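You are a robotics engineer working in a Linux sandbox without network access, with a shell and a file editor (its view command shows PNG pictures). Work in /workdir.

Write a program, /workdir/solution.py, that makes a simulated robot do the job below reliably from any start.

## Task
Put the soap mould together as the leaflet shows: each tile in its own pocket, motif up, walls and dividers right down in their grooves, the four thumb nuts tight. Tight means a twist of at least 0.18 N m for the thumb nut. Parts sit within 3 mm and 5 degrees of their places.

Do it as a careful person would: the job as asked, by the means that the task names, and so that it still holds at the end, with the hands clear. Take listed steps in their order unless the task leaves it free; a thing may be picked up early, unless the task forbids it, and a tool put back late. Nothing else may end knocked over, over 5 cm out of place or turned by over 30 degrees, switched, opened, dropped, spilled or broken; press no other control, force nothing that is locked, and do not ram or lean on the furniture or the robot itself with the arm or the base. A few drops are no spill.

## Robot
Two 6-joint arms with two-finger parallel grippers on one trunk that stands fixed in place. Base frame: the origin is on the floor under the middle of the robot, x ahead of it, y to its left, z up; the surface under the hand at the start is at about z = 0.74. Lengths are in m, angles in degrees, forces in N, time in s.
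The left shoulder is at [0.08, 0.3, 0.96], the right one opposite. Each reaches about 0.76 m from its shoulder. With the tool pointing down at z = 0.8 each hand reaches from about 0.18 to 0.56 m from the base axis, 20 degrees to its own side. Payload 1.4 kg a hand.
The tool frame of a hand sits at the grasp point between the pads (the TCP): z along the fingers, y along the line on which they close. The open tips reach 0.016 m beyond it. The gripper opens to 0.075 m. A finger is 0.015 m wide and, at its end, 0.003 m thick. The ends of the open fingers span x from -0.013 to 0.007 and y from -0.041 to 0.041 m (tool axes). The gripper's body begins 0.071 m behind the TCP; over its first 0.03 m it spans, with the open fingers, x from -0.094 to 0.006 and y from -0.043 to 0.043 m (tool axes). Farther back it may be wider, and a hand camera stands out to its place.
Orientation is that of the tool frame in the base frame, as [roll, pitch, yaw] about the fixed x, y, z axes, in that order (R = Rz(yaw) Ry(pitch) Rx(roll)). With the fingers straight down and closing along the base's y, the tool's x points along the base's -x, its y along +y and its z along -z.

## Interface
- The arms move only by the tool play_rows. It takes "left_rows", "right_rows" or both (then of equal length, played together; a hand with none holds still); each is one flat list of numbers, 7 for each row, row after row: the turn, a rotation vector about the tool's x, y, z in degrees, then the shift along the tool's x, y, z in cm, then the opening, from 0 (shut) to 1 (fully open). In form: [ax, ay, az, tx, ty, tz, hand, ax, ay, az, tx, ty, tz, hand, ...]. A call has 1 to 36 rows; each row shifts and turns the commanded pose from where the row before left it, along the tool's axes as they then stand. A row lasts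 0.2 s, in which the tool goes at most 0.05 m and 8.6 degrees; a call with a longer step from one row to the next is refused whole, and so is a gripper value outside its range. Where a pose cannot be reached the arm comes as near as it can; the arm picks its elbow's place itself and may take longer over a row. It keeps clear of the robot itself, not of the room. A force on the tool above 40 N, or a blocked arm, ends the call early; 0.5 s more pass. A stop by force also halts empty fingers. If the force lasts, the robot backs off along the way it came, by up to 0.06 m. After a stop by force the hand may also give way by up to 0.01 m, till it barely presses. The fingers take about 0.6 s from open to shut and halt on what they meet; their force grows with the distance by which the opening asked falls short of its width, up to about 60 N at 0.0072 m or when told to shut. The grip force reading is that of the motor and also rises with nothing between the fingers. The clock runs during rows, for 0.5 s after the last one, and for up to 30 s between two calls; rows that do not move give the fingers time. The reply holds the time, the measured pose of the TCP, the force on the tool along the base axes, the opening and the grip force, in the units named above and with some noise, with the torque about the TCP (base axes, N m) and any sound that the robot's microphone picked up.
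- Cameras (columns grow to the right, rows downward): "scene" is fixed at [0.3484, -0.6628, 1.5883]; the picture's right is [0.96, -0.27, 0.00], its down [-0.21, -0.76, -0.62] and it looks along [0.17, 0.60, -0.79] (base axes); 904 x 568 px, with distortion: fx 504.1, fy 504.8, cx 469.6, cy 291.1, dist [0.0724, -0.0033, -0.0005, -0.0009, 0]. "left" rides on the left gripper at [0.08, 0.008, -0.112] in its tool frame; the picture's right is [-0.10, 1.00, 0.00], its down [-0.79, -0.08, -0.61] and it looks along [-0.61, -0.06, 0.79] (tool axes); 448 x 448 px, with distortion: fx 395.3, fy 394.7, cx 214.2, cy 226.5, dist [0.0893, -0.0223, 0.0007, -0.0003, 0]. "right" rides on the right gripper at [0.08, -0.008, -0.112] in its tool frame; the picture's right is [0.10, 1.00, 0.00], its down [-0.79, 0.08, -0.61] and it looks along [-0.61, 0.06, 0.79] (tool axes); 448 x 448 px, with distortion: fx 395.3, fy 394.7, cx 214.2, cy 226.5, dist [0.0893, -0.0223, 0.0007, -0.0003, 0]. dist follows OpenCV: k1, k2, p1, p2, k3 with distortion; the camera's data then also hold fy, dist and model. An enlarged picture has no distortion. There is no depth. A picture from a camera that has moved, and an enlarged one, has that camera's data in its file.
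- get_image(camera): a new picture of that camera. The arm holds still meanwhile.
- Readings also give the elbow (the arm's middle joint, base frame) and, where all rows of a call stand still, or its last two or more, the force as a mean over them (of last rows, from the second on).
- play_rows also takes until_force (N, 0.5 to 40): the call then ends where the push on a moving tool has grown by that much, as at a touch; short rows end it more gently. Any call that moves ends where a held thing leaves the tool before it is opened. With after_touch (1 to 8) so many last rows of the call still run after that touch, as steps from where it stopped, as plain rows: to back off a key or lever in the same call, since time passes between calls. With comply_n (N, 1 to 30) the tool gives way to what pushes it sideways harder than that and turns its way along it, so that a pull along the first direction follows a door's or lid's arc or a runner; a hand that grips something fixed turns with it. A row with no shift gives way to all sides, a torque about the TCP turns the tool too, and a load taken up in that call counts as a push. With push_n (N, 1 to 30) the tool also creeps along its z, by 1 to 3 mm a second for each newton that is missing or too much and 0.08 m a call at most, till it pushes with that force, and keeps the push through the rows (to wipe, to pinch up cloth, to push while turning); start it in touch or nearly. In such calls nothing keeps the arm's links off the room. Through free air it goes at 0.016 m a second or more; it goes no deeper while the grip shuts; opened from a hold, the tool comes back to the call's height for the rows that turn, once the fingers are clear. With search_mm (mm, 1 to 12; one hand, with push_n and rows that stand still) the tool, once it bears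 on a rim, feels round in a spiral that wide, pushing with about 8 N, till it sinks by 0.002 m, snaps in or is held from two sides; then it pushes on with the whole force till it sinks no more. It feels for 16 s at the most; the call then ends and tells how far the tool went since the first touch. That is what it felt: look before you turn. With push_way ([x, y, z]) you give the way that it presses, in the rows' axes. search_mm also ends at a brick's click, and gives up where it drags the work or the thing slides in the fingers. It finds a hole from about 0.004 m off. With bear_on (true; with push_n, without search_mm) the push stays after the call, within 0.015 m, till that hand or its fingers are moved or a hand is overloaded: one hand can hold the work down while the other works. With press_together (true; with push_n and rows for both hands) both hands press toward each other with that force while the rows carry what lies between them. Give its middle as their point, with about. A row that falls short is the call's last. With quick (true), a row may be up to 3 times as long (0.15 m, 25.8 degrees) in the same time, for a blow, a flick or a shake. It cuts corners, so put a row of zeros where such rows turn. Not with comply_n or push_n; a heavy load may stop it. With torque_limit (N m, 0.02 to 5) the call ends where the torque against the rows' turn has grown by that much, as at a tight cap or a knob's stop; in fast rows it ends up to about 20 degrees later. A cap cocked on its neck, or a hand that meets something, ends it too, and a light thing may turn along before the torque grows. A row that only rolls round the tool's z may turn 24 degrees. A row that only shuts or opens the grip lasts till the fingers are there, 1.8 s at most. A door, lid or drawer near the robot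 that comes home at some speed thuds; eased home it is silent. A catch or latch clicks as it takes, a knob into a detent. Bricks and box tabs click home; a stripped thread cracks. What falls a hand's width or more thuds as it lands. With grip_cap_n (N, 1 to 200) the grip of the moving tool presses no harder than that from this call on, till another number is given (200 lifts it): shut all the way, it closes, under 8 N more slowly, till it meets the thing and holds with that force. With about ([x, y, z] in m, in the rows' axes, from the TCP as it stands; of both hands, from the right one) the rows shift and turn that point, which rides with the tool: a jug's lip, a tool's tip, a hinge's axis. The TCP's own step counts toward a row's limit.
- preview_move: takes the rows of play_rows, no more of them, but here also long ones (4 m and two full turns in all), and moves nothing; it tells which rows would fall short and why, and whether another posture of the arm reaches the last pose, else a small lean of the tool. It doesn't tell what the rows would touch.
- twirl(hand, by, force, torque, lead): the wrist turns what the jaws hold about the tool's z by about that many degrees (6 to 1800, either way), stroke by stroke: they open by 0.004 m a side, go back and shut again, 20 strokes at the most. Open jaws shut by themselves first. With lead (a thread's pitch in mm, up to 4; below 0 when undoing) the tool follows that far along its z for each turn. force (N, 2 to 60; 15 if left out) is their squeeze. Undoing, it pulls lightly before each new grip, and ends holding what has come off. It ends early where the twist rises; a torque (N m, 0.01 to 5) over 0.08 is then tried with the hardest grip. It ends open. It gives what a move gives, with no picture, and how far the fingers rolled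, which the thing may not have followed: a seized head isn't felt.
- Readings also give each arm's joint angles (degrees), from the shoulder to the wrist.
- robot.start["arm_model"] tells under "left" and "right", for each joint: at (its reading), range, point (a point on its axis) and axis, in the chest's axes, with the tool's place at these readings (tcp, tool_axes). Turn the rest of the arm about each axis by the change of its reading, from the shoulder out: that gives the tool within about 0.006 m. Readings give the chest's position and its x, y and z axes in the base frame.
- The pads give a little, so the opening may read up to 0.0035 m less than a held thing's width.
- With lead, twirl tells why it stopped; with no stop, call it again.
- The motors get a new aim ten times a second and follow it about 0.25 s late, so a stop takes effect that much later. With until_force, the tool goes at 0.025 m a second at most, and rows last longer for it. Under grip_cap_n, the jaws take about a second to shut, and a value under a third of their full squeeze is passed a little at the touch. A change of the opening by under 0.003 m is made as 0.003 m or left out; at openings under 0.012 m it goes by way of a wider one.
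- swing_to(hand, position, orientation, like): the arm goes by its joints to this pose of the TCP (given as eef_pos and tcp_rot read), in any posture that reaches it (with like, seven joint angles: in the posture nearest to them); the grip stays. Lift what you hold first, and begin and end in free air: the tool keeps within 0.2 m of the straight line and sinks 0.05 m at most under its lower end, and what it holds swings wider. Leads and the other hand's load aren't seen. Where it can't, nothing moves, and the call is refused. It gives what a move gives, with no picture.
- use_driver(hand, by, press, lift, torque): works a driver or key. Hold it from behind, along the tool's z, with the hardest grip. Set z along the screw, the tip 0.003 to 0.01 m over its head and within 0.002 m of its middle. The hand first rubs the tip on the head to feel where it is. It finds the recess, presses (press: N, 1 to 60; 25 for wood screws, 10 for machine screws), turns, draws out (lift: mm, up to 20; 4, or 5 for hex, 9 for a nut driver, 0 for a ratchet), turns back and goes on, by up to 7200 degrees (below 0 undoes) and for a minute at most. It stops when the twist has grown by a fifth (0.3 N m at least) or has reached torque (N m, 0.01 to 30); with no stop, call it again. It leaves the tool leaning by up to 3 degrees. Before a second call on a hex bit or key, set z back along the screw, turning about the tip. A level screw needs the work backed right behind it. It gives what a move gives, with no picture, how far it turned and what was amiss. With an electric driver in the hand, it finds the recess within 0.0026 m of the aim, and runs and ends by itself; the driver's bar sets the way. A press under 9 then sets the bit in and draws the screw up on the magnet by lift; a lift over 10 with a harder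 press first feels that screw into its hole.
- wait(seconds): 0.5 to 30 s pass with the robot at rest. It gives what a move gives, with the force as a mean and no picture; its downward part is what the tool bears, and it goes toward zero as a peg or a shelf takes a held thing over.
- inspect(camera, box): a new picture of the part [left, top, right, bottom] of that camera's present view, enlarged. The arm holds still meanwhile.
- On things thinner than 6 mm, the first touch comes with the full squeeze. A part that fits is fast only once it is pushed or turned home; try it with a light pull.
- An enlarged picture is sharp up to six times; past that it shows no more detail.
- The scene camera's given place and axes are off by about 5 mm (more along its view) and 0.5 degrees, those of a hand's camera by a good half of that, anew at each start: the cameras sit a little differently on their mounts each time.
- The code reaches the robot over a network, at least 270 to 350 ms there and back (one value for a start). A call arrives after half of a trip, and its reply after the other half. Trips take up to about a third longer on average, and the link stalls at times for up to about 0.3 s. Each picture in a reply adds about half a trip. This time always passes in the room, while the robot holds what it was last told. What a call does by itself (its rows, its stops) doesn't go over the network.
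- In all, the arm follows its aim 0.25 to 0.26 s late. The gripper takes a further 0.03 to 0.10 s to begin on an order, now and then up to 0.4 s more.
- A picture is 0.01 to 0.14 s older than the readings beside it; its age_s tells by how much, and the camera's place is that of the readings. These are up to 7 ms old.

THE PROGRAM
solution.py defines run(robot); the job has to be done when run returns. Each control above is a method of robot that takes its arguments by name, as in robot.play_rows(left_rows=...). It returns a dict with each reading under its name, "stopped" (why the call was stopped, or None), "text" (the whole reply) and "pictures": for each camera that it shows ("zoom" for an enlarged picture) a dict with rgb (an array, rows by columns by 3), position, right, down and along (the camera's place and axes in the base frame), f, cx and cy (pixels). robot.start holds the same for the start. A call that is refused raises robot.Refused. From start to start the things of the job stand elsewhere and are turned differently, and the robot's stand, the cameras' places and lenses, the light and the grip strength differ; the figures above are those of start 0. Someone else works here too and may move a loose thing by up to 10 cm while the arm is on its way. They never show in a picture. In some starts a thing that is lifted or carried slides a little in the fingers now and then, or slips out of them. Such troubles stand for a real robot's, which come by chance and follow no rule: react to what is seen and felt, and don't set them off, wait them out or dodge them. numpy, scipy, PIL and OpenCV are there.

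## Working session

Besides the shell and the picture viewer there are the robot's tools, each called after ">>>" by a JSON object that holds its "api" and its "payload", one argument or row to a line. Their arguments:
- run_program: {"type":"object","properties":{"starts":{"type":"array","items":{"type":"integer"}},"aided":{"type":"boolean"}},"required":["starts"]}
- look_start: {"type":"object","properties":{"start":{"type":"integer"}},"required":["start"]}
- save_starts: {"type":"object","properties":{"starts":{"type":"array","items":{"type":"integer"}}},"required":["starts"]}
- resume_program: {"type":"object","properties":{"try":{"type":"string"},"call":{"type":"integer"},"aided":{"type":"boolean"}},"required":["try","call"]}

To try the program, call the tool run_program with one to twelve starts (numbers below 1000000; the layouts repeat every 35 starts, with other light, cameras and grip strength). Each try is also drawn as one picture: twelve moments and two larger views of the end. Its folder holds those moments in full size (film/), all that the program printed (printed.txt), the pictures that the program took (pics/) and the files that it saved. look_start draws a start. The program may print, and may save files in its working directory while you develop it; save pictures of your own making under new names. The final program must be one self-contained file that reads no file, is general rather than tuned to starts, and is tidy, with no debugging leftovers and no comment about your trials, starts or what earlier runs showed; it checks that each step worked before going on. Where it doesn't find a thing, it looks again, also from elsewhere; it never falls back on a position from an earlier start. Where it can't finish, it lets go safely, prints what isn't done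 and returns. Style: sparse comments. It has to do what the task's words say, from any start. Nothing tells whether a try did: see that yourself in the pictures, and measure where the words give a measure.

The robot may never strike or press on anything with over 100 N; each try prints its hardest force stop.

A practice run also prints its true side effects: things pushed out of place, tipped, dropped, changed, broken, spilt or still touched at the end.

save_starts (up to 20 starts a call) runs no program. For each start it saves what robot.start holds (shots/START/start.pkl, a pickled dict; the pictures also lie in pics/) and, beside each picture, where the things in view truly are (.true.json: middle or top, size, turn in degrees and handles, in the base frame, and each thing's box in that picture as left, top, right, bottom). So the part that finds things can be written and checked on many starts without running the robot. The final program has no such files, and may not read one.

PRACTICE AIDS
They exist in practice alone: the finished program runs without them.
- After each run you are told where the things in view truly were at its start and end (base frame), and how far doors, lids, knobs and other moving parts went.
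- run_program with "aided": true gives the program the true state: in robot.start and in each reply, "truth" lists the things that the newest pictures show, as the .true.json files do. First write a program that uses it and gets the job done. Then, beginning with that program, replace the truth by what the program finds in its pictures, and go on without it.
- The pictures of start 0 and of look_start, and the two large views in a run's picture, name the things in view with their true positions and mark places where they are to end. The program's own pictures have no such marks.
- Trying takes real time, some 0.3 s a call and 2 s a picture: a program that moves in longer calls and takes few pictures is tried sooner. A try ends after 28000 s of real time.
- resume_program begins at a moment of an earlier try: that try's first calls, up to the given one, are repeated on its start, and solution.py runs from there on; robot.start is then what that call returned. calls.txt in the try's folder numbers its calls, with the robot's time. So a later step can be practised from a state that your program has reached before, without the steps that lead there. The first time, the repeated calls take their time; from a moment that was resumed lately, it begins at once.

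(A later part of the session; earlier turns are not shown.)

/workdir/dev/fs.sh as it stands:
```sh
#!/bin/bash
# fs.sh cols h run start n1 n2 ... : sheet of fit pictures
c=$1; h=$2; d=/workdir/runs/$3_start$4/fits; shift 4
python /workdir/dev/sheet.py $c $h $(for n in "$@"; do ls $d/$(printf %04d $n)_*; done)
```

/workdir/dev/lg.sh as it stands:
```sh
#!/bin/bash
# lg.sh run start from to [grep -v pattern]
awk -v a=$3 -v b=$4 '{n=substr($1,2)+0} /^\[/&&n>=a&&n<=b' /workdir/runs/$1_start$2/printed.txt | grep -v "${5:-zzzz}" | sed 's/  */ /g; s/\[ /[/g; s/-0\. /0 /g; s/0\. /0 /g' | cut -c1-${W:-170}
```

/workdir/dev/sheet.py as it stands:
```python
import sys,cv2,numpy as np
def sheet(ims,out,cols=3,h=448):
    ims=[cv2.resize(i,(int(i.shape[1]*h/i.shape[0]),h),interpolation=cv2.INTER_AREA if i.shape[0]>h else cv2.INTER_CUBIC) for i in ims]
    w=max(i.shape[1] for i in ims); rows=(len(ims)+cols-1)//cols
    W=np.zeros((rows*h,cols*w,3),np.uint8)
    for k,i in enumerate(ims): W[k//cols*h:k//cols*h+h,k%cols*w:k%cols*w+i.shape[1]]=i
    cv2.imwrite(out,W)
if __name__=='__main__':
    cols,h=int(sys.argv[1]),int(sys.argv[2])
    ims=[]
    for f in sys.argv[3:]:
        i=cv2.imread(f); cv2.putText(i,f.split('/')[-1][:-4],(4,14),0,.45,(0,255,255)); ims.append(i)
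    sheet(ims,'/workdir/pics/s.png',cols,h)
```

```bash
cd /workdir && grep -v "play \|TEXT" runs/039_start0/printed.txt | sed 's/  */ /g' | cut -c1-260 | head -90
```

```text
[156 1s] resumed /workdir/runs/031_start0/ck/156.pkl
[156 1s] > recover
[167 21s] 0 peck [ 2.7 3.1 5.4 0.5 1.3 -0.6] z 4.4..6.4 F [0.1, 0.4, 4.9] (0.464,0.015,0.740,-88)
[168 29s] STOPPED play_rows stopped in row 2 (right hand): it sank and bears again, or is held from two sides; the commanded pose is now the measured one
[168 29s] ['t: 352.4', "right joints allow a turn about the tool's z of: [70.0, -160.0]", 'the right tool went since the first touch: [0.0028, 0.0027, -0.005]', 'stopped in row 2 (right hand): it sank and bears again, or is held from two sides; the commanded p
[170 31s] after [-0.2 0.1 1.2 -0.6 1.7 -0.3] z -0.1..2.4 F [-0.3, -0.7, 0.6] (0.465,0.016,0.740,-88)
[170 31s] RESULT 0 True
[176 38s] 1 peck [-1.9 -0.9 7.6 -0.1 0.4 -0.2] z 7.4..7.9 F [0.1, 0.4, 0.8] (0.465,0.015,0.740,-88)
[179 47s] after [-0.4 -0.1 3.6 -0.2 1.4 -0.1] z 2.7..4.5 F [0.5, 1.0, 0.1] (0.465,0.016,0.740,-88)
[179 47s] RESULT 1 False
[185 54s] 2 peck [-2.3 -0.7 9.9 -0.2 0.2 -0.1] z 9.6..10.1 F [0.2, 0.2, 0.6] (0.465,0.015,0.740,-88)
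[188 65s] after [-0.6 0.4 0.7 0.2 1.3 0.2] z -0.2..1.7 F [-1.6, -1.9, 7.3] (0.465,0.016,0.740,-88)
[188 65s] RESULT 2 True
[195 73s] 3 peck [ 1.8 -2. 7.5 -0.2 0.3 -0.4] z 7.2..7.8 F [-3.8, -2.5, 0.8] (0.465,0.016,0.740,-88)
[196 91s] ['t: 406.4', "right joints allow a turn about the tool's z of: [70.0, -160.0]", 'the right tool went since the first touch: [0.0012, 0.0002, -0.0019]']
[198 94s] after [-0.2 -4.3 4.7 -4. 2.8 -0.3] z 1.2..8.1 F [7.8, 2.4, 5.9] (0.463,0.018,0.740,-88)
[198 94s] RESULT 0 False
[205 102s] 4 peck [-1.3 -4.3 4.7 -0.4 0.5 -0.6] z 4.2..5.2 F [-0.8, -0.1, 2.7] (0.456,0.014,0.740,-86)
[208 112s] after [-1.1 -4.4 4.7 -1.3 0.7 -0.2] z 3.7..5.7 F [-0.8, 0.6, 6.1] (0.454,0.013,0.740,-85)
[208 112s] RESULT 1 False
[215 121s] 5 peck [ 0.3 -0.3 5.7 0.4 1.5 0. ] z 4.6..6.8 F [1.1, 0.8, -0.5] (0.454,0.014,0.740,-85)
[218 133s] after [-1.1 -0.6 1. 0. 1.6 0. ] z 0.0..2.0 F [-0.8, 0.0, 7.3] (0.454,0.013,0.740,-85)
[218 133s] RESULT 2 True
[225 142s] 6 peck [-0.1 0.7 8. -0.3 0.2 -0.6] z 7.8..8.3 F [-0.3, 0.0, -0.1] (0.454,0.013,0.740,-85)
[226 165s] ['t: 462.9', "right joints allow a turn about the tool's z of: [80.0, -160.0]", 'the right tool went since the first touch: [0.0006, 0.0008, 0.0003]']
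[228 167s] after [-0.9 -0.7 1.2 0.7 -0.3 0.2] z 0.7..1.7 F [-9.4, -3.7, 10.6] (0.455,0.013,0.740,-85)
[228 167s] RESULT 0 True
[235 176s] 7 peck [-2.5 2.6 9.7 0.5 0.8 -0.3] z 9.0..10.4 F [0.1, 0.0, 0.8] (0.454,0.013,0.740,-85)
[238 186s] after [-3.2 -0.5 4.4 -0.2 1. 0. ] z 3.6..5.1 F [-1.2, -1.5, 0.5] (0.454,0.014,0.740,-85)
[238 186s] RESULT 1 False
[244 193s] 8 peck [ 0.3 1.7 8.2 0.1 0.1 -0.2] z 8.1..8.3 F [-0.9, -2.1, 0.5] (0.454,0.013,0.740,-85)
[247 204s] after [-1.1 -0.3 1. -0.1 1.3 0.2] z 0.1..1.8 F [-2.7, -0.8, 9.6] (0.454,0.013,0.740,-85)
[247 204s] RESULT 2 True
[254 213s] 9 peck [-1.6 -1.3 6.7 -0.1 0.1 -0.3] z 6.6..6.8 F [-2.9, -2.3, 0.6] (0.454,0.014,0.740,-85)
[255 236s] ['t: 518.3', "right joints allow a turn about the tool's z of: [80.0, -160.0]", 'the right tool went since the first touch: [-0.0008, -0.0003, -0.0024]']
[257 238s] after [-0.9 -0.3 1.1 0.2 1.7 0.8] z -0.0..2.2 F [-0.3, -1.6, 5.4] (0.453,0.015,0.740,-85)
[257 238s] RESULT 0 True
[263 246s] 10 peck [ 1.1 -5.1 7.3 0.3 -0.8 0.6] z 6.7..8.0 F [0.0, 1.5, 0.0] (0.454,0.014,0.740,-85)
[266 256s] after [-0.7 0.1 1.3 -0. -0. 0.8] z 1.2..1.3 F [1.1, 1.7, -0.9] (0.454,0.014,0.740,-85)
[266 256s] RESULT 1 True
[272 264s] 11 peck [-1.3 -2.3 9.1 0.2 0.6 -0.3] z 8.7..9.5 F [-0.5, 0.1, 0.0] (0.454,0.014,0.740,-85)
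[275 276s] after [-1.1 0.2 1. 0. 1.2 0.1] z 0.3..1.8 F [-1.3, -0.9, 9.0] (0.454,0.014,0.740,-85)
[275 276s] RESULT 2 True
[282 283s] 12 peck [-0.3 -1.7 6. -0.3 0.4 -0.2] z 5.7..6.3 F [-0.3, -1.7, 0.8] (0.454,0.013,0.740,-85)
[283 300s] ['t: 572.2', "right joints allow a turn about the tool's z of: [70.0, -160.0]", 'the right tool went since the first touch: [-0.0008, 0.0034, 0.0021]']
[285 302s] after [-0.5 -5.6 8.2 -0.8 6.9 -1.6] z 3.7..12.8 F [0.3, -4.3, 11.7] (0.452,0.015,0.740,-85)
[285 302s] RESULT 0 False
[293 312s] 13 peck [ 0.6 -3.5 9.6 -0.2 1. -0.4] z 8.9..10.4 F [0.6, 0.6, 0.0] (0.454,0.014,0.740,-85)
[296 323s] after [-0.9 -0.1 3.9 -0.5 1.6 0.1] z 2.7..5.1 F [-1.2, -1.7, -1.0] (0.454,0.014,0.740,-85)
[296 323s] RESULT 1 False
[302 330s] 14 peck [ 1.2 -1. 8.2 -0.1 0. -0.1] z 8.1..8.2 F [-1.5, -1.4, 0.0] (0.454,0.013,0.740,-85)
[305 342s] after [-1. -0.7 1. -0.1 1.4 0.1] z 0.1..2.0 F [-0.1, 1.3, 7.5] (0.454,0.013,0.740,-85)
[305 342s] RESULT 2 True
[311 351s] 15 peck [-1.9 0.6 7.1 -0.2 0.1 -0.1] z 6.9..7.2 F [-2.9, -2.5, 0.7] (0.454,0.013,0.740,-85)
[312 376s] ['t: 627.3', "right joints allow a turn about the tool's z of: [80.0, -160.0]", 'the right tool went since the first touch: [-0.0013, -0.0006, -0.0016]']
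[314 378s] after [-0.9 0.2 2.2 -1.8 2.9 0.5] z -0.4..4.7 F [-2.0, -1.0, 9.2] (0.454,0.013,0.740,-85)
[314 378s] RESULT 0 False
[321 387s] 16 peck [-0.5 3.2 7.6 0.4 0.2 -0. ] z 7.3..7.9 F [-0.1, 1.0, 0.9] (0.454,0.013,0.740,-85)
[324 398s] after [-1.5 -0. 1.3 0. 1.2 -0.1] z 0.6..2.1 F [-1.8, -1.1, -1.5] (0.453,0.013,0.740,-85)
[324 398s] RESULT 1 True
[330 406s] 17 peck [-1. 0.5 6.9 0.1 0.1 -0.1] z 6.8..7.0 F [-0.7, -1.0, 0.1] (0.454,0.013,0.740,-85)
[333 418s] after [-1.5 -0.4 0.9 -0.2 1.5 0. ] z -0.1..1.9 F [-2.9, -3.6, 7.7] (0.453,0.013,0.740,-85)
[333 418s] RESULT 2 True
[340 426s] 18 peck [-0.5 -3.3 7.1 -0.1 0.1 0.1] z 7.0..7.2 F [-1.8, -1.5, 0.5] (0.453,0.013,0.740,-85)
[341 447s] ['t: 682.6', "right joints allow a turn about the tool's z of: [80.0, -160.0]", 'the right tool went since the first touch: [-0.0007, 0.0052, 0.0006]']
[343 449s] after [ -2.4 -11.7 5.7 -1. 2.8 0.7] z 3.6..7.8 F [-1.2, -1.0, 9.0] (0.453,0.013,0.740,-85)
[343 449s] RESULT 0 False
[350 456s] 19 peck [-0.9 -3. 8.9 -0.1 0.5 -0.1] z 8.5..9.2 F [-0.8, -1.1, 1.0] (0.453,0.013,0.740,-85)
[353 464s] after [-0.5 0.1 3.4 -0.3 1. 0.2] z 2.7..4.2 F [3.1, 3.0, -0.4] (0.452,0.014,0.740,-85)
[353 464s] RESULT 1 False
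[359 471s] 20 peck [ 0.9 -4.3 7.4 -0.4 0.3 -0.1] z 7.1..7.8 F [0.1, -0.4, 1.2] (0.453,0.013,0.740,-85)
[362 481s] after [-1. -1.1 1.1 -0.1 1.4 0.3] z 0.1..2.0 F [-0.9, 1.2, 7.2] (0.453,0.013,0.740,-85)
[362 481s] RESULT 2 True
[369 489s] 21 peck [ 0.1 0.3 7.6 -0.2 0.1 -0.2] z 7.4..7.7 F [-0.6, 0.8, 0.1] (0.453,0.013,0.740,-85)
[370 509s] ['t: 737.7', "right joints allow a turn about the tool's z of: [80.0, -160.0]", 'the right tool went since the first touch: [0.0023, -0.0001, -0.0027]']
[372 511s] after [-1.6 -0.3 2.7 -2.3 4.1 0.2] z -0.8..6.3 F [-0.2, 0.4, 6.3] (0.452,0.013,0.740,-85)
[372 511s] RESULT 0 False
[379 519s] 22 peck [ 4.6 4. 5.1 0.8 0.8 -0. ] z 4.2..5.9 F [0.1, 1.8, -0.8] (0.452,0.012,0.740,-85)
[382 529s] after [-1.5 -0.2 1.1 0.6 0.5 0.4] z 0.6..1.7 F [0.0, -0.2, 1.1] (0.451,0.012,0.740,-85)
[382 529s] RESULT 1 True
[388 536s] 23 peck [ 0.9 1.1 8.4 0.1 0.2 -0.4] z 8.2..8.6 F [-1.5, -2.4, -0.2] (0.452,0.012,0.740,-85)
[391 545s] after [-9.9 -6.7 5.1 -1.5 3.2 0.1] z 2.5..7.7 F [-2.3, -2.8, 6.1] (0.451,0.012,0.740,-85)
[391 545s] RESULT 2 False
[391 545s] stop
[391 545s] END 2 done; MB 174 cpu 24
 .
```

```bash
cd /workdir; for s in 0 8 24; do python dev/sum.py 031 $s 3000 | sed 's/!place the right arm cannot reach there/!R/g; s/!place the base is not where it should be/!B/g;s/!tighten the [a-z]* arm cannot reach there/!T/g' | cut -c1-1100; done;  python dev/sum.py 031 30 3000 | sed 's/!place the base is not where it should be/!B/g' | cut -c800-1700
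```

```text
031_start0 search@33 drag_base@66 yR4 !R@98 PUT@99 yR4 oR6 pR7 !R@172 PUT@173 pR5 !R@199 PUT@201 pR6 !R@230 PUT@231 pR4 !R@254 PUT@256 pR7 !R@285 PUT@286 pR4 !R@310 PUT@311 pR5 !R@336 pR0 !R@337 pR0 !R@338 PUT@338 pR3 !R@359 pR6 tR5 pR6 bR4 lwL7 lwL4 ewL5 ewL5 ldL3 lose base@601 !B@601 search@602 ldL5 cdL4 lose base@658 !B@658 search@659 cdL2 lose base@680 !B@680 search@682 cdL4 !place the cross divider does not sit right@707 search@709 cdL5 slide@744 cdL4 lose base@784 !B@784 search@786 cdL5 slide@820 bR6 slide@869 bR5 nL4 T@935 !T@936 search@937 T@943 !T@943 T@943 !T@943 T@943 !T@943 T@943 !T@943 Not done: nut is not tight; nut is not in its place; nut is not in its END 15 done; MB 221 cpu 155 2056s 

031_start8 search@34 PUT@94x3 drag_base@139x2 PUT@172 yR6 pR5 tR4 PUT@257 bR6 PUT@295 pR4 PUT@332 oR8 lwL14 !place the long wall does not go in@423 lwL13 !place the long wall does not go in@470 lwL4 PUT@501x2 lwL7 ewL5 ewL7 ldL5 cdL9 !place the cross divider does not go home@696 cdL5 cdL5 bR0 lose base@765 !B@765 search@766 bR6 slide@798 bR4 nR4 T@864 q nL4 T@945 nR5 T@1017 q nR6 T@1107 !T@1108 T@1108 !T@1108 T@1108 !T@1108 T@1108 !T@1108 T@1108 !T@1108 T@1108 !T@1108 T@1108 !T@1108 T@1108 !T@1108 T@1108 !T@1108 T@1108 !T@1108 T@1108 !T@1108 T@1108 !T@1108 T@1108 !T@1108 T@1108 !T@1108 T@1108 !T@1108 T@1108 !T@1108 T@1108 !T@1108 Not done: nut is not tight END 18 done; MB 280 cpu 153 2909s 

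031_start24 search@32 PUT@103x4 oR5 pR8 tR4 bR4 pR4 PUT@267 yR1 lose base@288 !B@288 search@289 yR4 lwL5 lwL9 ewL5 ewL4 ldL8 !place the long divider does not go home@477 ldL0 lose base@486 !B@486 search@487 ldL0 lose base@499 !B@499 search@500 PUT@507 ldL5 cdL4 cdL4 bR5 bR5 nR3 !place the nut is not where it should be@682 nR2 !place the nut is not where it should be@697 nR4 T@716 STOP  the held thing left the too@756 !tighten stopped in row 13 (left hand): the held thing @756 search@757 T@765 q nR4 T@797 q nL5 T@875 q nL4 T@950 The mould is put together. END 19 done; MB 269 cpu 165 3043s 

 !pick the long divider is not where it was@701 search@702 hand_over@708 ldR1 lose base@740 !B@740 search@741 lose nut@748 ldR0 lose base@759 !B@759 search@760 ldR6 PUT@801 lose nut@808 !put_down the nut is not where it was@808 search@809 PUT@830 cdL5 cdL5 bR4 slide@925 bR7 nL4 T@998 q nR5 T@1073 nL4 T@1154 q nR4 T@1224 q The mould is put together. END 19 done; MB 277 cpu 209 3435s 
```

```bash
cd /workdir && W=190 bash dev/lg.sh 031 24 672 698; W=190 bash dev/lg.sh 031 24 283 288;  W=120 bash dev/lg.sh 031 8 668 696 "fit watch"; dev/fs.sh 1 448 031 24 682 697; cp pics/s.png pics/a.png; dev/fs.sh 1 448 031 8 696 ;  python dev/sheet.py 2 448 runs/031_start24/fits/0682* runs/031_start24/fits/0697* runs/031_start8/fits/0696* runs/031_start24/fits/0288*
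```

```text
[673 1605s] fit watch 0.79/605 nut 0.45/74 [-0.1 0.5 -0.3 0 0 0 ]|base 0.91/60 [-0.4 0.9 0 0 0 -0.1] [1.4 0 0.1 -0.1 0.1 0.1] [-0.8 -0.4 -0.1 0.1 -0.1 0 ]
[673 1606s] fit watch 0.80/606 nut 0.60/71 [-0.2 -0.7 0.5 -3.4 0.6 0 ]|base 0.90/62 [-0.5 1.2 0 0 0 -0.1] [1.3 0 0.1 -0.1 0.1 0.1] [-0.9 -0.4 -0.1 0.1 -0.1 0 ]
[673 1606s] misfit [-0.5 -3.4 11.4 -3.4 0.7 -0.5] xy 3.4 z 11.4..11.4
[676 1611s] fit watch 0.80/590 nut 0.56/68 [0 -0.1 0.1 0.1 0 0 ]|base 0.90/61 [1. -1.2 0 0 0 -0.1] [-1.5 0.7 0.1 -0.1 0 0 ] [0.8 0.1 0.6 -0.1 0.1 0 ]
[676 1611s] misfit [0.3 2. 11.2 -0.2 -0.2 0.1] xy 2.0 z 11.2..11.2
[679 1615s] fit watch 0.79/604 nut 0.56/68 [0 -0.2 0 -0.1 0 0 ]|base 0.90/60 [0.1 -0.5 0 0 0 0 ] [-0.3 0 0.2 0 0 0 ] [0.3 0 0 0 0.1 0 ]
[679 1615s] misfit [0 0.3 8.1 -0.2 0.3 0 ] xy 0.3 z 8.1..8.1
[682 1628s] fit watch 0.76/614 nut 0.42/70 [-0.2 -0.2 -0.2 0.9 -0.2 0 ]|base 0.96/52 [0.1 0 0 0 0 0.1] [0.4 0 0.6 -0.1 0.2 0.1] [0 -0.1 -0.1 0 0 0 ]
[682 1629s] fit watch 0.76/615 nut 0.44/66 [0.7 4.3 -1.8 3.3 -0.6 0 ]|base 0.93/54 [0.1 0 0 0 0 0.1] [0.4 -0.1 0.5 -0.2 0.2 0.1] [0 -0.1 -0.1 0 0 0 ]
[682 1629s] !! in place the nut is not where it should be
[682 1629s] > recover
[683 1640s] > place right slot nut (-0.104,0.084,0.086,40)
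[688 1655s] fit watch 0.79/556 nut 0.56/70 [0.1 0.8 -0.4 0.7 -0.1 0 ]|base 0.86/60 [-0.6 -1.4 0 0 0 0.6] [0.5 -0.4 -0.5 -0.5 0 0 ] [-0.6 1.8 0.9 0.1 0.2 0.1]
[691 1660s] fit watch 0.78/574 nut 0.57/69 [0 -0.3 0.1 0 0 0 ]|base 0.85/59 [0.3 0.2 0 0 0 -0.1] [-0.2 0.4 -0.5 -0.1 0 0 ] [-0.2 -0.2 0.2 0 0 0.1]
[691 1660s] misfit [0.1 -0.4 15.4 0.1 -0.5 -0.3] xy 0.4 z 15.4..15.4
[694 1672s] fit watch 0.78/608 nut 0.50/71 [0 -0.2 0 -0.4 0.1 0 ]|base 0.92/54 [0.4 -1. 0 0 0 0.1] [-0.3 0 0.9 0.1 0 -0.1] [0.4 -0.2 -0.1 0 0.1 0 ]
[694 1672s] misfit [0.2 1.6 -0.8 -0.4 0.4 -0.1] xy 1.6 z -0.8..-0.8
[697 1687s] fit watch 0.75/608 nut 0.44/73 [-0.2 -0.9 0.1 2. -0.3 0 ]|base 0.92/51 [0 -0.2 0 0 0 0.1] [0.2 -0.1 0.5 0 0 0 ] [0.1 0 -0.1 0 0 -0.1]
[697 1687s] fit watch 0.75/606 nut 0.44/71 [0.5 3.1 -1.3 2.9 -0.5 0 ]|base 0.92/54 [0 -0.3 0 0 0 0.1] [0.2 -0.1 0.5 0 0 0 ] [0.1 0 -0.1 0 0 -0.1]
[697 1687s] !! in place the nut is not where it should be
[697 1687s] > recover
[698 1698s] > place right slot nut (-0.104,0.084,0.086,40)
[284 564s] fit watch 0.65/650 yellow 0.85/128 [1.8 0 -0.2 -0.1 1. 0 ]|base 0.67/216 [0.8 -2.9 0 0 0 -0.1] [-0.9 0.2 -0.5 -0.1 0.3 0 ]
[286 568s] fit watch 0.60/656 yellow 0.75/129 [-0.8 -0.1 0 -0.1 -1.3 0 ]|base 0.55/205 [0.8 0 0 0 0 -0.5] [0 0.2 0.1 -0.2 -0.1 0 ]
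[286 568s] misfit [-0.6 2.5 13.6 0.3 -1.6 0.5] xy 2.8 z 12.5..14.7
[288 571s] fit watch 0.63/698 yellow 0.86/128 [0.9 0 0 0 1.3 0 ]|base 0.49/247 [-0.2 0.1 0 0 0 0.1] [0.3 -0.1 0.9 -0.1 0 0 ]
[288 571s] fit watch 0.62/695 yellow 0.86/128 [0.9 0 0 0 1.3 0 ]|base 0.48/246 [-0.2 0 0 0 0 0.1] [0.3 0 1. -0.1 0 0 ]
[288 571s] > lose base(0.407,0.022,0.740,-80)
[288 571s] !! in place the base is not where it should be
[288 571s] > recover
[672 1325s] misfit [1.4 2.4 58.4 0.3 -0.5 0.7] xy 3.3 z 57.7..59.0
[675 1331s] misfit [0 0.8 55.8 0.1 -0.4 0.2] xy 1.0 z 55.3..56.3
[678 1336s] misfit [-0.4 0.3 46.1 0 0 -0.1] xy 0.5 z 46.0..46.1
[681 1349s] misfit [1.8 0.3 1.4 -0.3 -1.4 -0.2] xy 1.8 z -0.5..3.3
[682 1366s] play left 16 pos [445.61 -0.39 808.09] off [1.16 -0.03 0.04] [0.2 -0.3 -0.2] F [-3.0, 2.8, 8.2] w 4.5
[684 1370s] misfit [1.1 0.3 3.8 0 0.7 -0.2] xy 1.1 z 2.9..4.8
[685 1385s] play left 16 pos [444.1 -1.83 808.49] off [-0.02 -1.27 -0.72] [-0.5 0 -0.2] F [-3.8, 2.5, 5.1] w 4.5
[687 1389s] misfit [1.3 -0.2 3. -0.6 -0.1 0 ] xy 1.3 z 2.9..3.1
[688 1405s] play left 16 pos [445.41 -1.38 808.19] off [1.68 -0.08 -0.14] [0 -0.3 0.2] F [-3.4, 2.4, 8.7] w 4.5
[690 1410s] misfit [1.4 -0.2 3.1 0.1 0 0 ] xy 1.4 z 3.0..3.1
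[691 1425s] play left 16 pos [444.47 -1.89 808.35] off [0.7 -0.68 0.1 ] [-0.1 -0.3 0 ] F [3.3, -1.4, 9.9] w 4.5
[693 1429s] misfit [1.4 -0.3 3. -0.1 -0.1 0 ] xy 1.4 z 2.9..3.2
[694 1445s] play left 16 pos [444.42 -2.03 808.15] off [0.79 -0.61 -0.03] [-0.1 -0.1 0.1] F [-2.0, 1.6, 6.9] w 4.5
[696 1449s] misfit [1.3 -0.4 3. -0.1 -0.1 0.1] xy 1.3 z 2.9..3.1
[696 1449s] !! in place the cross divider does not go home
[696 1449s] > recover
```

View /workdir/pics/s.png

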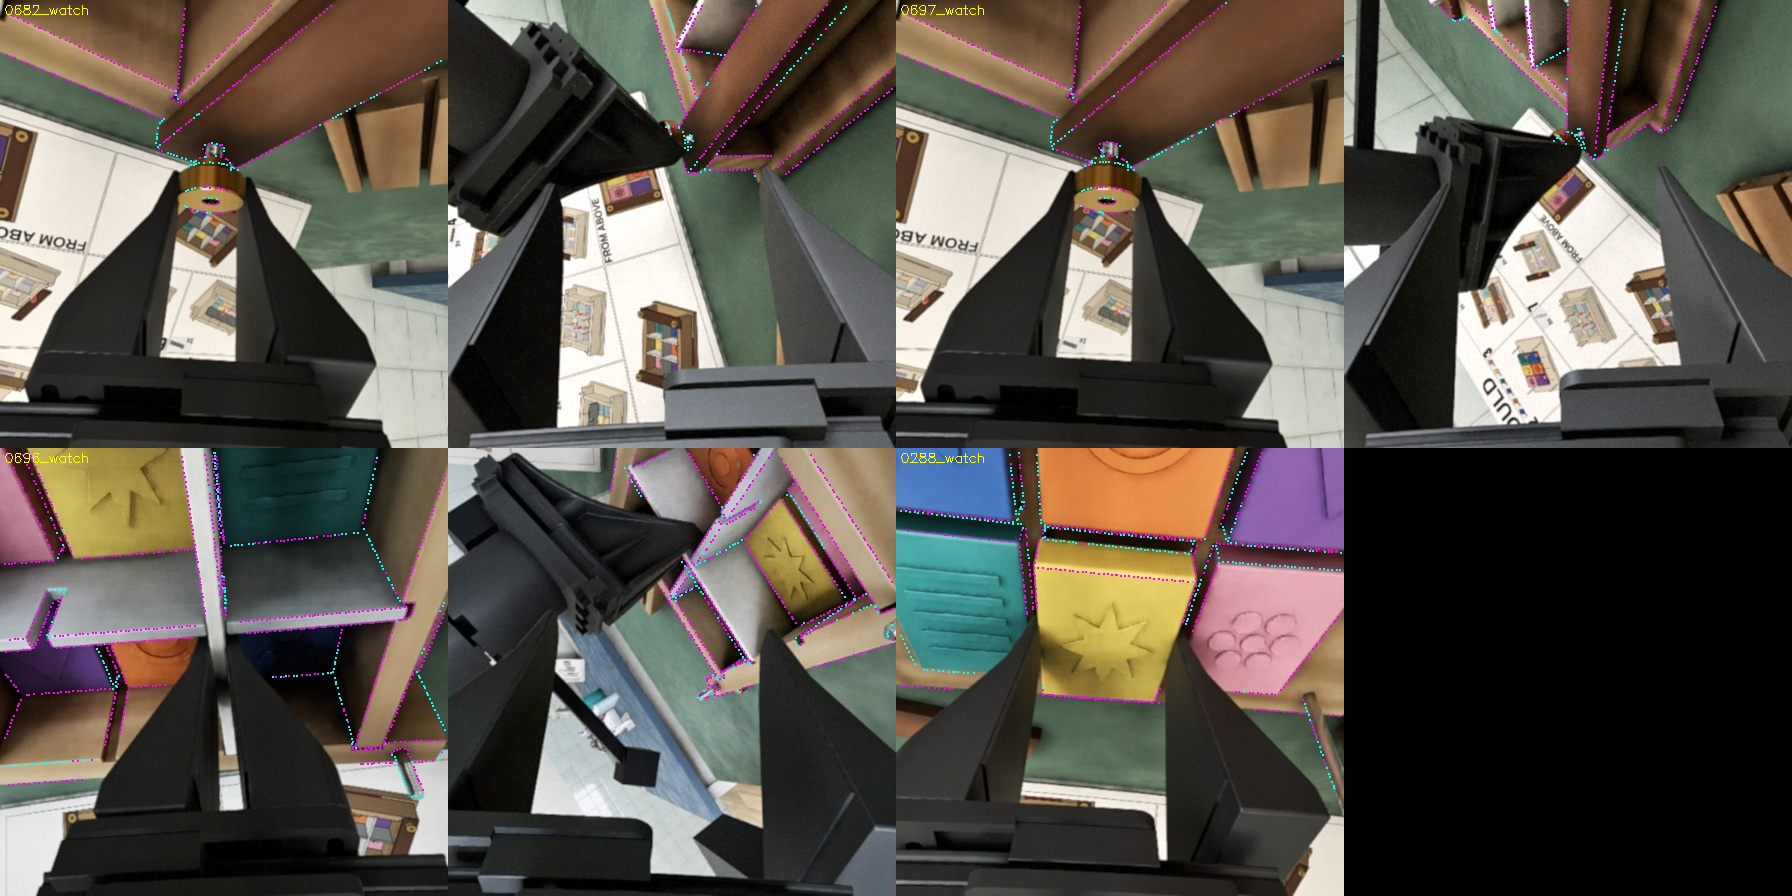

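```bash
cd /workdir && wc -l src/*.py && ls dev
```

```text
   129 src/00_geometry.py
   185 src/10_shapes.py
   251 src/20_vision.py
   264 src/30_arm.py
   499 src/40_plan.py
   269 src/50_find.py
   290 src/60_job.py
   240 src/70_hands.py
   222 src/80_job.py
  2349 total
build.py
c1.py
c10.py
c11.py
c12.py
c13.py
c14.py
c15.py
c16.py
c2.py
c3.py
c4.py
c5.py
c6.py
c7.py
c8.py
c9.py
cal.pkl
cal_0.pkl
cal_11.pkl
cams.pkl
ck.py
core.py
d1.py
debug.py
e1.py
e2.py
e3.py
e4.py
e5.py
e6.py
ed.py
f1.py
f2.py
fs.sh
g1.py
g2.py
g3.py
geofit.py
h1.py
h2.py
h3.py
h4.py
h5.py
h6.py
h7.py
k0.py
k1.py
k2.py
layouts.py
lg.sh
lib0.py
m2.py
m3.py
main.py
mock.py
o.py
p1.py
p2.py
p3.py
p4.py
q1.py
q2.py
q3.py
q4.py
q5.py
rv.py
s0.py
sheet.py
show.py
sum.py
sv.py
t1.py
t2.py
t3.py
t4.py
```

```bash
cd /workdir && cat src/70_hands.py
```

```text
# ---------------------------------------------------------------- what the hands do

def stirred(part, start, end, size):
    """Poses from start to end, and then round and round the end."""
    middle, lever = (end @ part.T)[:3, 3], max(part.shape.size[0] / 2, 0.03)
    poses = line(start, end, 0.003)
    for i, k in enumerate(np.arange(14) * np.pi / 3 + RNG.uniform(0, 6) if size else ()):
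        r = size * min((i + 2) / 8, 1)
        poses.append(shift(r * np.cos(k), r * np.sin(k)) @ about(middle, UP * 0.6 * r / lever * np.sin(0.6 * k)) @ end)
    return poses + [end]


class Hands(Lookout):
    def press(self, arm, poses, force):
        """Lets the tool creep straight down, till it pushes with that force, while it goes through these poses."""
        path = self.rig.reachable(arm, poses + [raised(poses[-1], -0.01)])
        way = arm.read[:3, :3].T @ unit(path.pop()[:3, 3] - path[-1][:3, 3])
        return self.rig.play({arm: path}, push_n=force, push_way=way.tolist())

    def rise(self, arm, height=HOVER):
        """Lifts the tool straight up, as far as the arm can."""
        start = arm.tool.T
        for _ in range(3):
            risen = arm.tool.T[2, 3] - start[2, 3]
            poses = line(raised(start, risen), raised(start, height), 0.015)
            poses = poses[:np.r_[arm.ease(arm.solve(poses)) > -6 * DEG, False].argmin()]
            if poses and risen < height - 0.007:
                self.rig.follow({arm: self.rig.reachable(arm, poses)})

    def approach(self, arm, thing, target, opening):
        """Brings the tool over a pose that is tied to a thing, and corrects it by what the hand's camera shows."""
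        self.use(arm)
        self.swing(arm, lookout(arm, raised(target(), HOVER)), opening)
        for reach in (5, 2, 2):
            self.sight(arm, thing, reach)
            hover = lookout(arm, raised(target(), HOVER))
            if gap(arm.tool.T, hover)[0] < 0.003:
                break
            self.rig.move(arm, hover)
        return target()

    def close(self, way):
        arm, part = way.arm, way.part
        self.rig.grip({arm: 0}, grip_cap_n=200)
        if not max(-0.004, -0.6 * way.width) < arm.opening - way.width < 0.002:
            self.rig.grip({arm: way.opening})
            raise Trouble(f'the fingers missed the {part.name}')
        part.attach(arm.tool)
        middle = apply(part.T, UP * part.shape.size[2] / 2)
        across = part.T[:3, :3] @ way.grasp[:3, 1]
        part.T = shift(y=-middle[1]) @ about(middle, np.cross(across, (0, 1, 0))) @ part.T
        arm.held, arm.width, arm.tries = part, arm.opening, 0

    def release(self, arm, spare=0.004):
        part, arm.held = arm.held, None
        self.rig.grip({arm: arm.width + 0.001 + spare})
        part.attach(None)

    def pick(self, way):
        arm, part, rig = way.arm, way.part, self.rig
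        T = self.approach(arm, part, way.pick, way.opening)
        F, size = stance(part)
        rig.settle(arm, raised(T, F[2, 3] + size[2] + 0.003 - apply(T, TIPS)[:, 2].min()), 0.001, tries=2)
        rig.move(arm, T, step=0.012)
        rig.settle(arm, T, 0.0012, tries=2)
        if gap(arm.tool.T, T)[0] > 0.004:
            raise Trouble(f'the hand does not get down to the {part.name}')
        in_mould = gaps(size, np.array([planar(F)[0]]), planar(F)[1], [self.base]) == 0
        self.close(way)
        self.rise(arm, max(HOVER, in_mould * (ENTRY[part.kind] + 0.01)))

    def put_down(self, arm, goal):
        part = arm.held
        self.swing(arm, raised(goal @ inverse(part.T), 0.02))
        self.watch([arm], part, 1, mould=False)
        T = goal @ inverse(part.T)
        self.rig.move(arm, raised(T, 0.006), raised(T, -0.001), step=0.005)
        self.rig.settle(arm, T, 0.002, tries=1)
        self.release(arm, 0.008)
        part.T = flat(*part.T[:2, 3], 0, 0) @ shift(*-goal[:2, 3]) @ goal
        self.rise(arm)
        self.sight(arm, part)

    def hand_over(self, give, take, meeting):
        giver, taker, part, rig = give.arm, take.arm, give.part, self.rig
        self.pick(give)
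        self.swing(giver, meeting @ give.grasp)
        self.swing(taker, part.world @ take.grasp @ shift(z=-0.05), take.opening)
        for doubt, back in ((1, 0.025), (0.5, 0)):
            self.watch([giver, taker], part, doubt, mould=False)
            rig.settle(taker, part.world @ take.grasp @ shift(z=-back), 0.0012, tries=2)
        self.close(take)
        giver.held = None
        rig.grip({giver: give.opening})
        rig.move(giver, giver.tool.T @ shift(z=-0.05))
        self.park(giver)

    def misfit(self, part, where):
        """How far each corner of the part's underside is from its place."""
        points = corners(part.shape.hull[0])[::2] * (part.kind != 'nut')
        return apply(inverse(self.base.world @ where) @ part.world, points) - points

    def place(self, arm, slot, where):
        rig, part, entry = self.rig, arm.held, ENTRY[slot.kind]
        tool_at = lambda height: raised(self.base.world @ where @ inverse(part.T), height)
        self.use(arm)
        self.swing(arm, tool_at(entry + 0.012))
        arms = [arm]
        if (part.kind != 'tile' or arm.tries > 1) and self.observe(rig.other(arm), self.base.world @ where, part):
            arms.append(rig.other(arm))
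        self.watch(arms, part, 1)
        for height in (0.008, 0.005, 0.005):
            rig.follow({arm: rig.way_in(arm, tool_at(entry + height))})
            self.watch(arms, part, 0.5)
            if abs(self.misfit(part, where)[:, :2]).max() < 0.0015:
                break
        for attempt in range(12):
            over = tool_at(entry + 0.003)
            dip = rig.reachable(arm, stirred(part, over, tool_at(entry - 0.005), 0.003 * (attempt % 3 == 2)))
            rig.play({arm: rig.way_in(arm, over) + dip})
            self.watch(arms, part, 0.6)
            rig.trim(arm, 0.7)
            if self.misfit(part, where)[:, 2].max() < entry - 0.002:
                break
        else:
            raise Trouble(f'the {part.name} does not go in')
        for attempt in range(6):
            if attempt == 0:
                rig.play({arm: rig.rows_along(arm, [tool_at(-0.002)], 0.005)}, until_force=18)
            else:
                T = tool_at(self.misfit(part, where)[:, 2].mean())
                self.press(arm, stirred(part, T, T, min(0.001 * attempt, 0.002)), 8)
            self.watch(arms, part, 0.6)
            if self.misfit(part, where)[:, 2].max() < 0.002:
                break
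        else:
            raise Trouble(f'the {part.name} does not go home')
        self.release(arm, 0.003)
        part.T = self.base.world @ where
        self.rise(arm)
        part.attach(self.base)
        self.watch(arms, part, 0.6)
        if abs(self.misfit(part, where)).max() > 0.003:
            part.attach(None)
            raise Trouble(f'the {part.name} does not sit right')
        slot.part, part.T = part, where.copy()

    def follow_nut(self, arm, nut):
        """Fits the mould and the nut's height on its stud to a new picture."""
        mould, before = [self.base] + self.riders(self.base), nut.T
        priors = {nut: spread((0, 0, 1), 0), self.base: on_table(3, 1.2), arm.tool: spread(0.7, 0.15)}
        fit = Fit([self.rig.look(arm)], mould, priors, self.things, spacing=3)
        if fit.search([self.base, arm.tool], mould).search([nut], [nut], 100).refine().support()[0] < 0.5:
            fit.undo()
            self.lose(self.base)
            raise Trouble('the mould is not where it was')
        arm.keep_fix()
        nut.T = between(before, nut.T, 0.5)
        nut.T[2, 3] = max(nut.T[2, 3], NUT_SEAT)

    def tighten(self, slot):
        """Spins a nut down with a light grip, then turns it with the full grip till it resists."""
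        rig, nut = self.rig, slot.part
        arm, tilt, first, last = strokes(rig.arms, nut)
        turning = lambda a, b, step: rig.reachable(arm, [raised(nut_pose(nut, yaw, tilt), min(yaw - a, 0) * MM / 2 / np.pi)
                                                         for yaw in np.linspace(a, b, int(abs(a - b) / step) + 2)[1:]])
        self.use(arm)
        self.swing(arm, raised(nut_pose(nut, first, tilt), HOVER), 0.042)
        self.follow_nut(arm, nut)
        rig.move(arm, raised(nut_pose(nut, first, tilt), 0.015), nut_pose(nut, first, tilt), step=0.012)
        for _ in range(int(11 * 2 * np.pi / (first - last)) + 2):
            rig.settle(arm, nut_pose(nut, first, tilt), 0.0018, 0, tries=1)
            arm.asked, yaw = 0, last
            if nut.T[2, 3] > NUT_SEAT + 0.0006:
                rig.follow({arm: [arm.read] + turning(first, last, 13 * DEG)}, quick=True, grip_cap_n=12)
            else:
                rig.grip({arm: 0}, grip_cap_n=200)
                ends = np.linspace(first, last, int((first - last) / (40 * DEG)) + 2)
                for start, yaw in zip(ends, ends[1:]):
                    stopped = rig.play({arm: turning(start, yaw, 5 * DEG)}, torque_limit=0.45)
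                    slot.tight = bool(stopped) and 'torque' in stopped or rig.reply[arm.name + '_moment'][2] > 0.36
                    if slot.tight or stopped:
                        break
            if arm.opening < 0.018:
                slot.part, slot.tight = None, False
                self.lose(nut)
                raise Trouble('the nut is not on its stud')
            if slot.tight:
                rig.grip({arm: 0.042})
                return self.rise(arm)
            nut.T = raised(nut.T, (yaw - first) * MM / 2 / np.pi)
            arm.asked = 0.042
            rig.follow({arm: [arm.read] + turning(yaw, first, 22 * DEG)}, quick=True)
            self.follow_nut(arm, nut)
        raise Trouble('a nut does not get tight')

    def slide(self, arm, thing, touch, move):
        """Draws a thing along the table under the shut fingertips, or the rack by a divider."""
        rig = self.rig
        T = self.approach(arm, thing, lambda: thing.world @ touch, 0)
        rig.move(arm, raised(T, HOVER), raised(T, 0.002), step=0.012)
        if self.riders(thing):
            slack = shift(*0.012 * unit(move[:3, 3]))
            rig.move(arm, slack @ move @ T, step=0.008)
            rig.move(arm, move @ T, step=0.008)
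        else:
            self.press(arm, [T] * 5 + line(T, move @ T, 0.008), 5)
        thing.T = move @ thing.T
        self.rise(arm)
        self.sight(arm, thing, 12)

    def drag_base(self, target):
        """Pinches a stud with each hand and takes the base to the target, or part of the way."""
        rig, base = self.rig, self.base
        height = max([0.062] + [t.T[2, 3] + t.shape.size[2] + 0.002 for t in self.riders(base) if t.kind != 'nut'])
        studs = [np.r_[slot.poses[0][:2, 3], height] for slot in self.steps[-1] if not slot.part]
        for share in (1, 0.6, 0.3):
            goal = between(base.world, target, share)
            grips = base_drag(rig.arms, base, goal, studs, self.around(base, *self.riders(base)))
            if grips:
                break
        else:
            raise Trouble('the hands cannot take hold of the base')
        planned = base.world
        at = lambda arm, B: shift(*apply(B, grips[arm][0]) - apply(planned, grips[arm][0])) @ grips[arm][1]
        for arm in rig.arms:
            self.swing(arm, raised(at(arm, base.world), 0.045), 0.026)
            self.sight(arm, base)
        for rise in (0.033, 0):
            rig.follow({arm: rig.rows_along(arm, [raised(at(arm, base.world), rise)], 0.012) for arm in rig.arms})
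        rig.grip({arm: 0 for arm in rig.arms}, grip_cap_n=15)
        if not all(0.002 < arm.opening < 0.009 for arm in rig.arms):
            raise Trouble('the fingers missed a stud')
        way = line(base.world, goal, 0.009, 3 * DEG)
        base.T = goal
        rig.follow({arm: rig.reachable(arm, [at(arm, B) for B in way]) for arm in rig.arms})
        rig.grip({arm: 0.026 for arm in rig.arms})
        rig.follow({arm: rig.rows_along(arm, [raised(at(arm, goal), 0.045)], 0.015) for arm in rig.arms})
        self.sight(rig.right, base)
```

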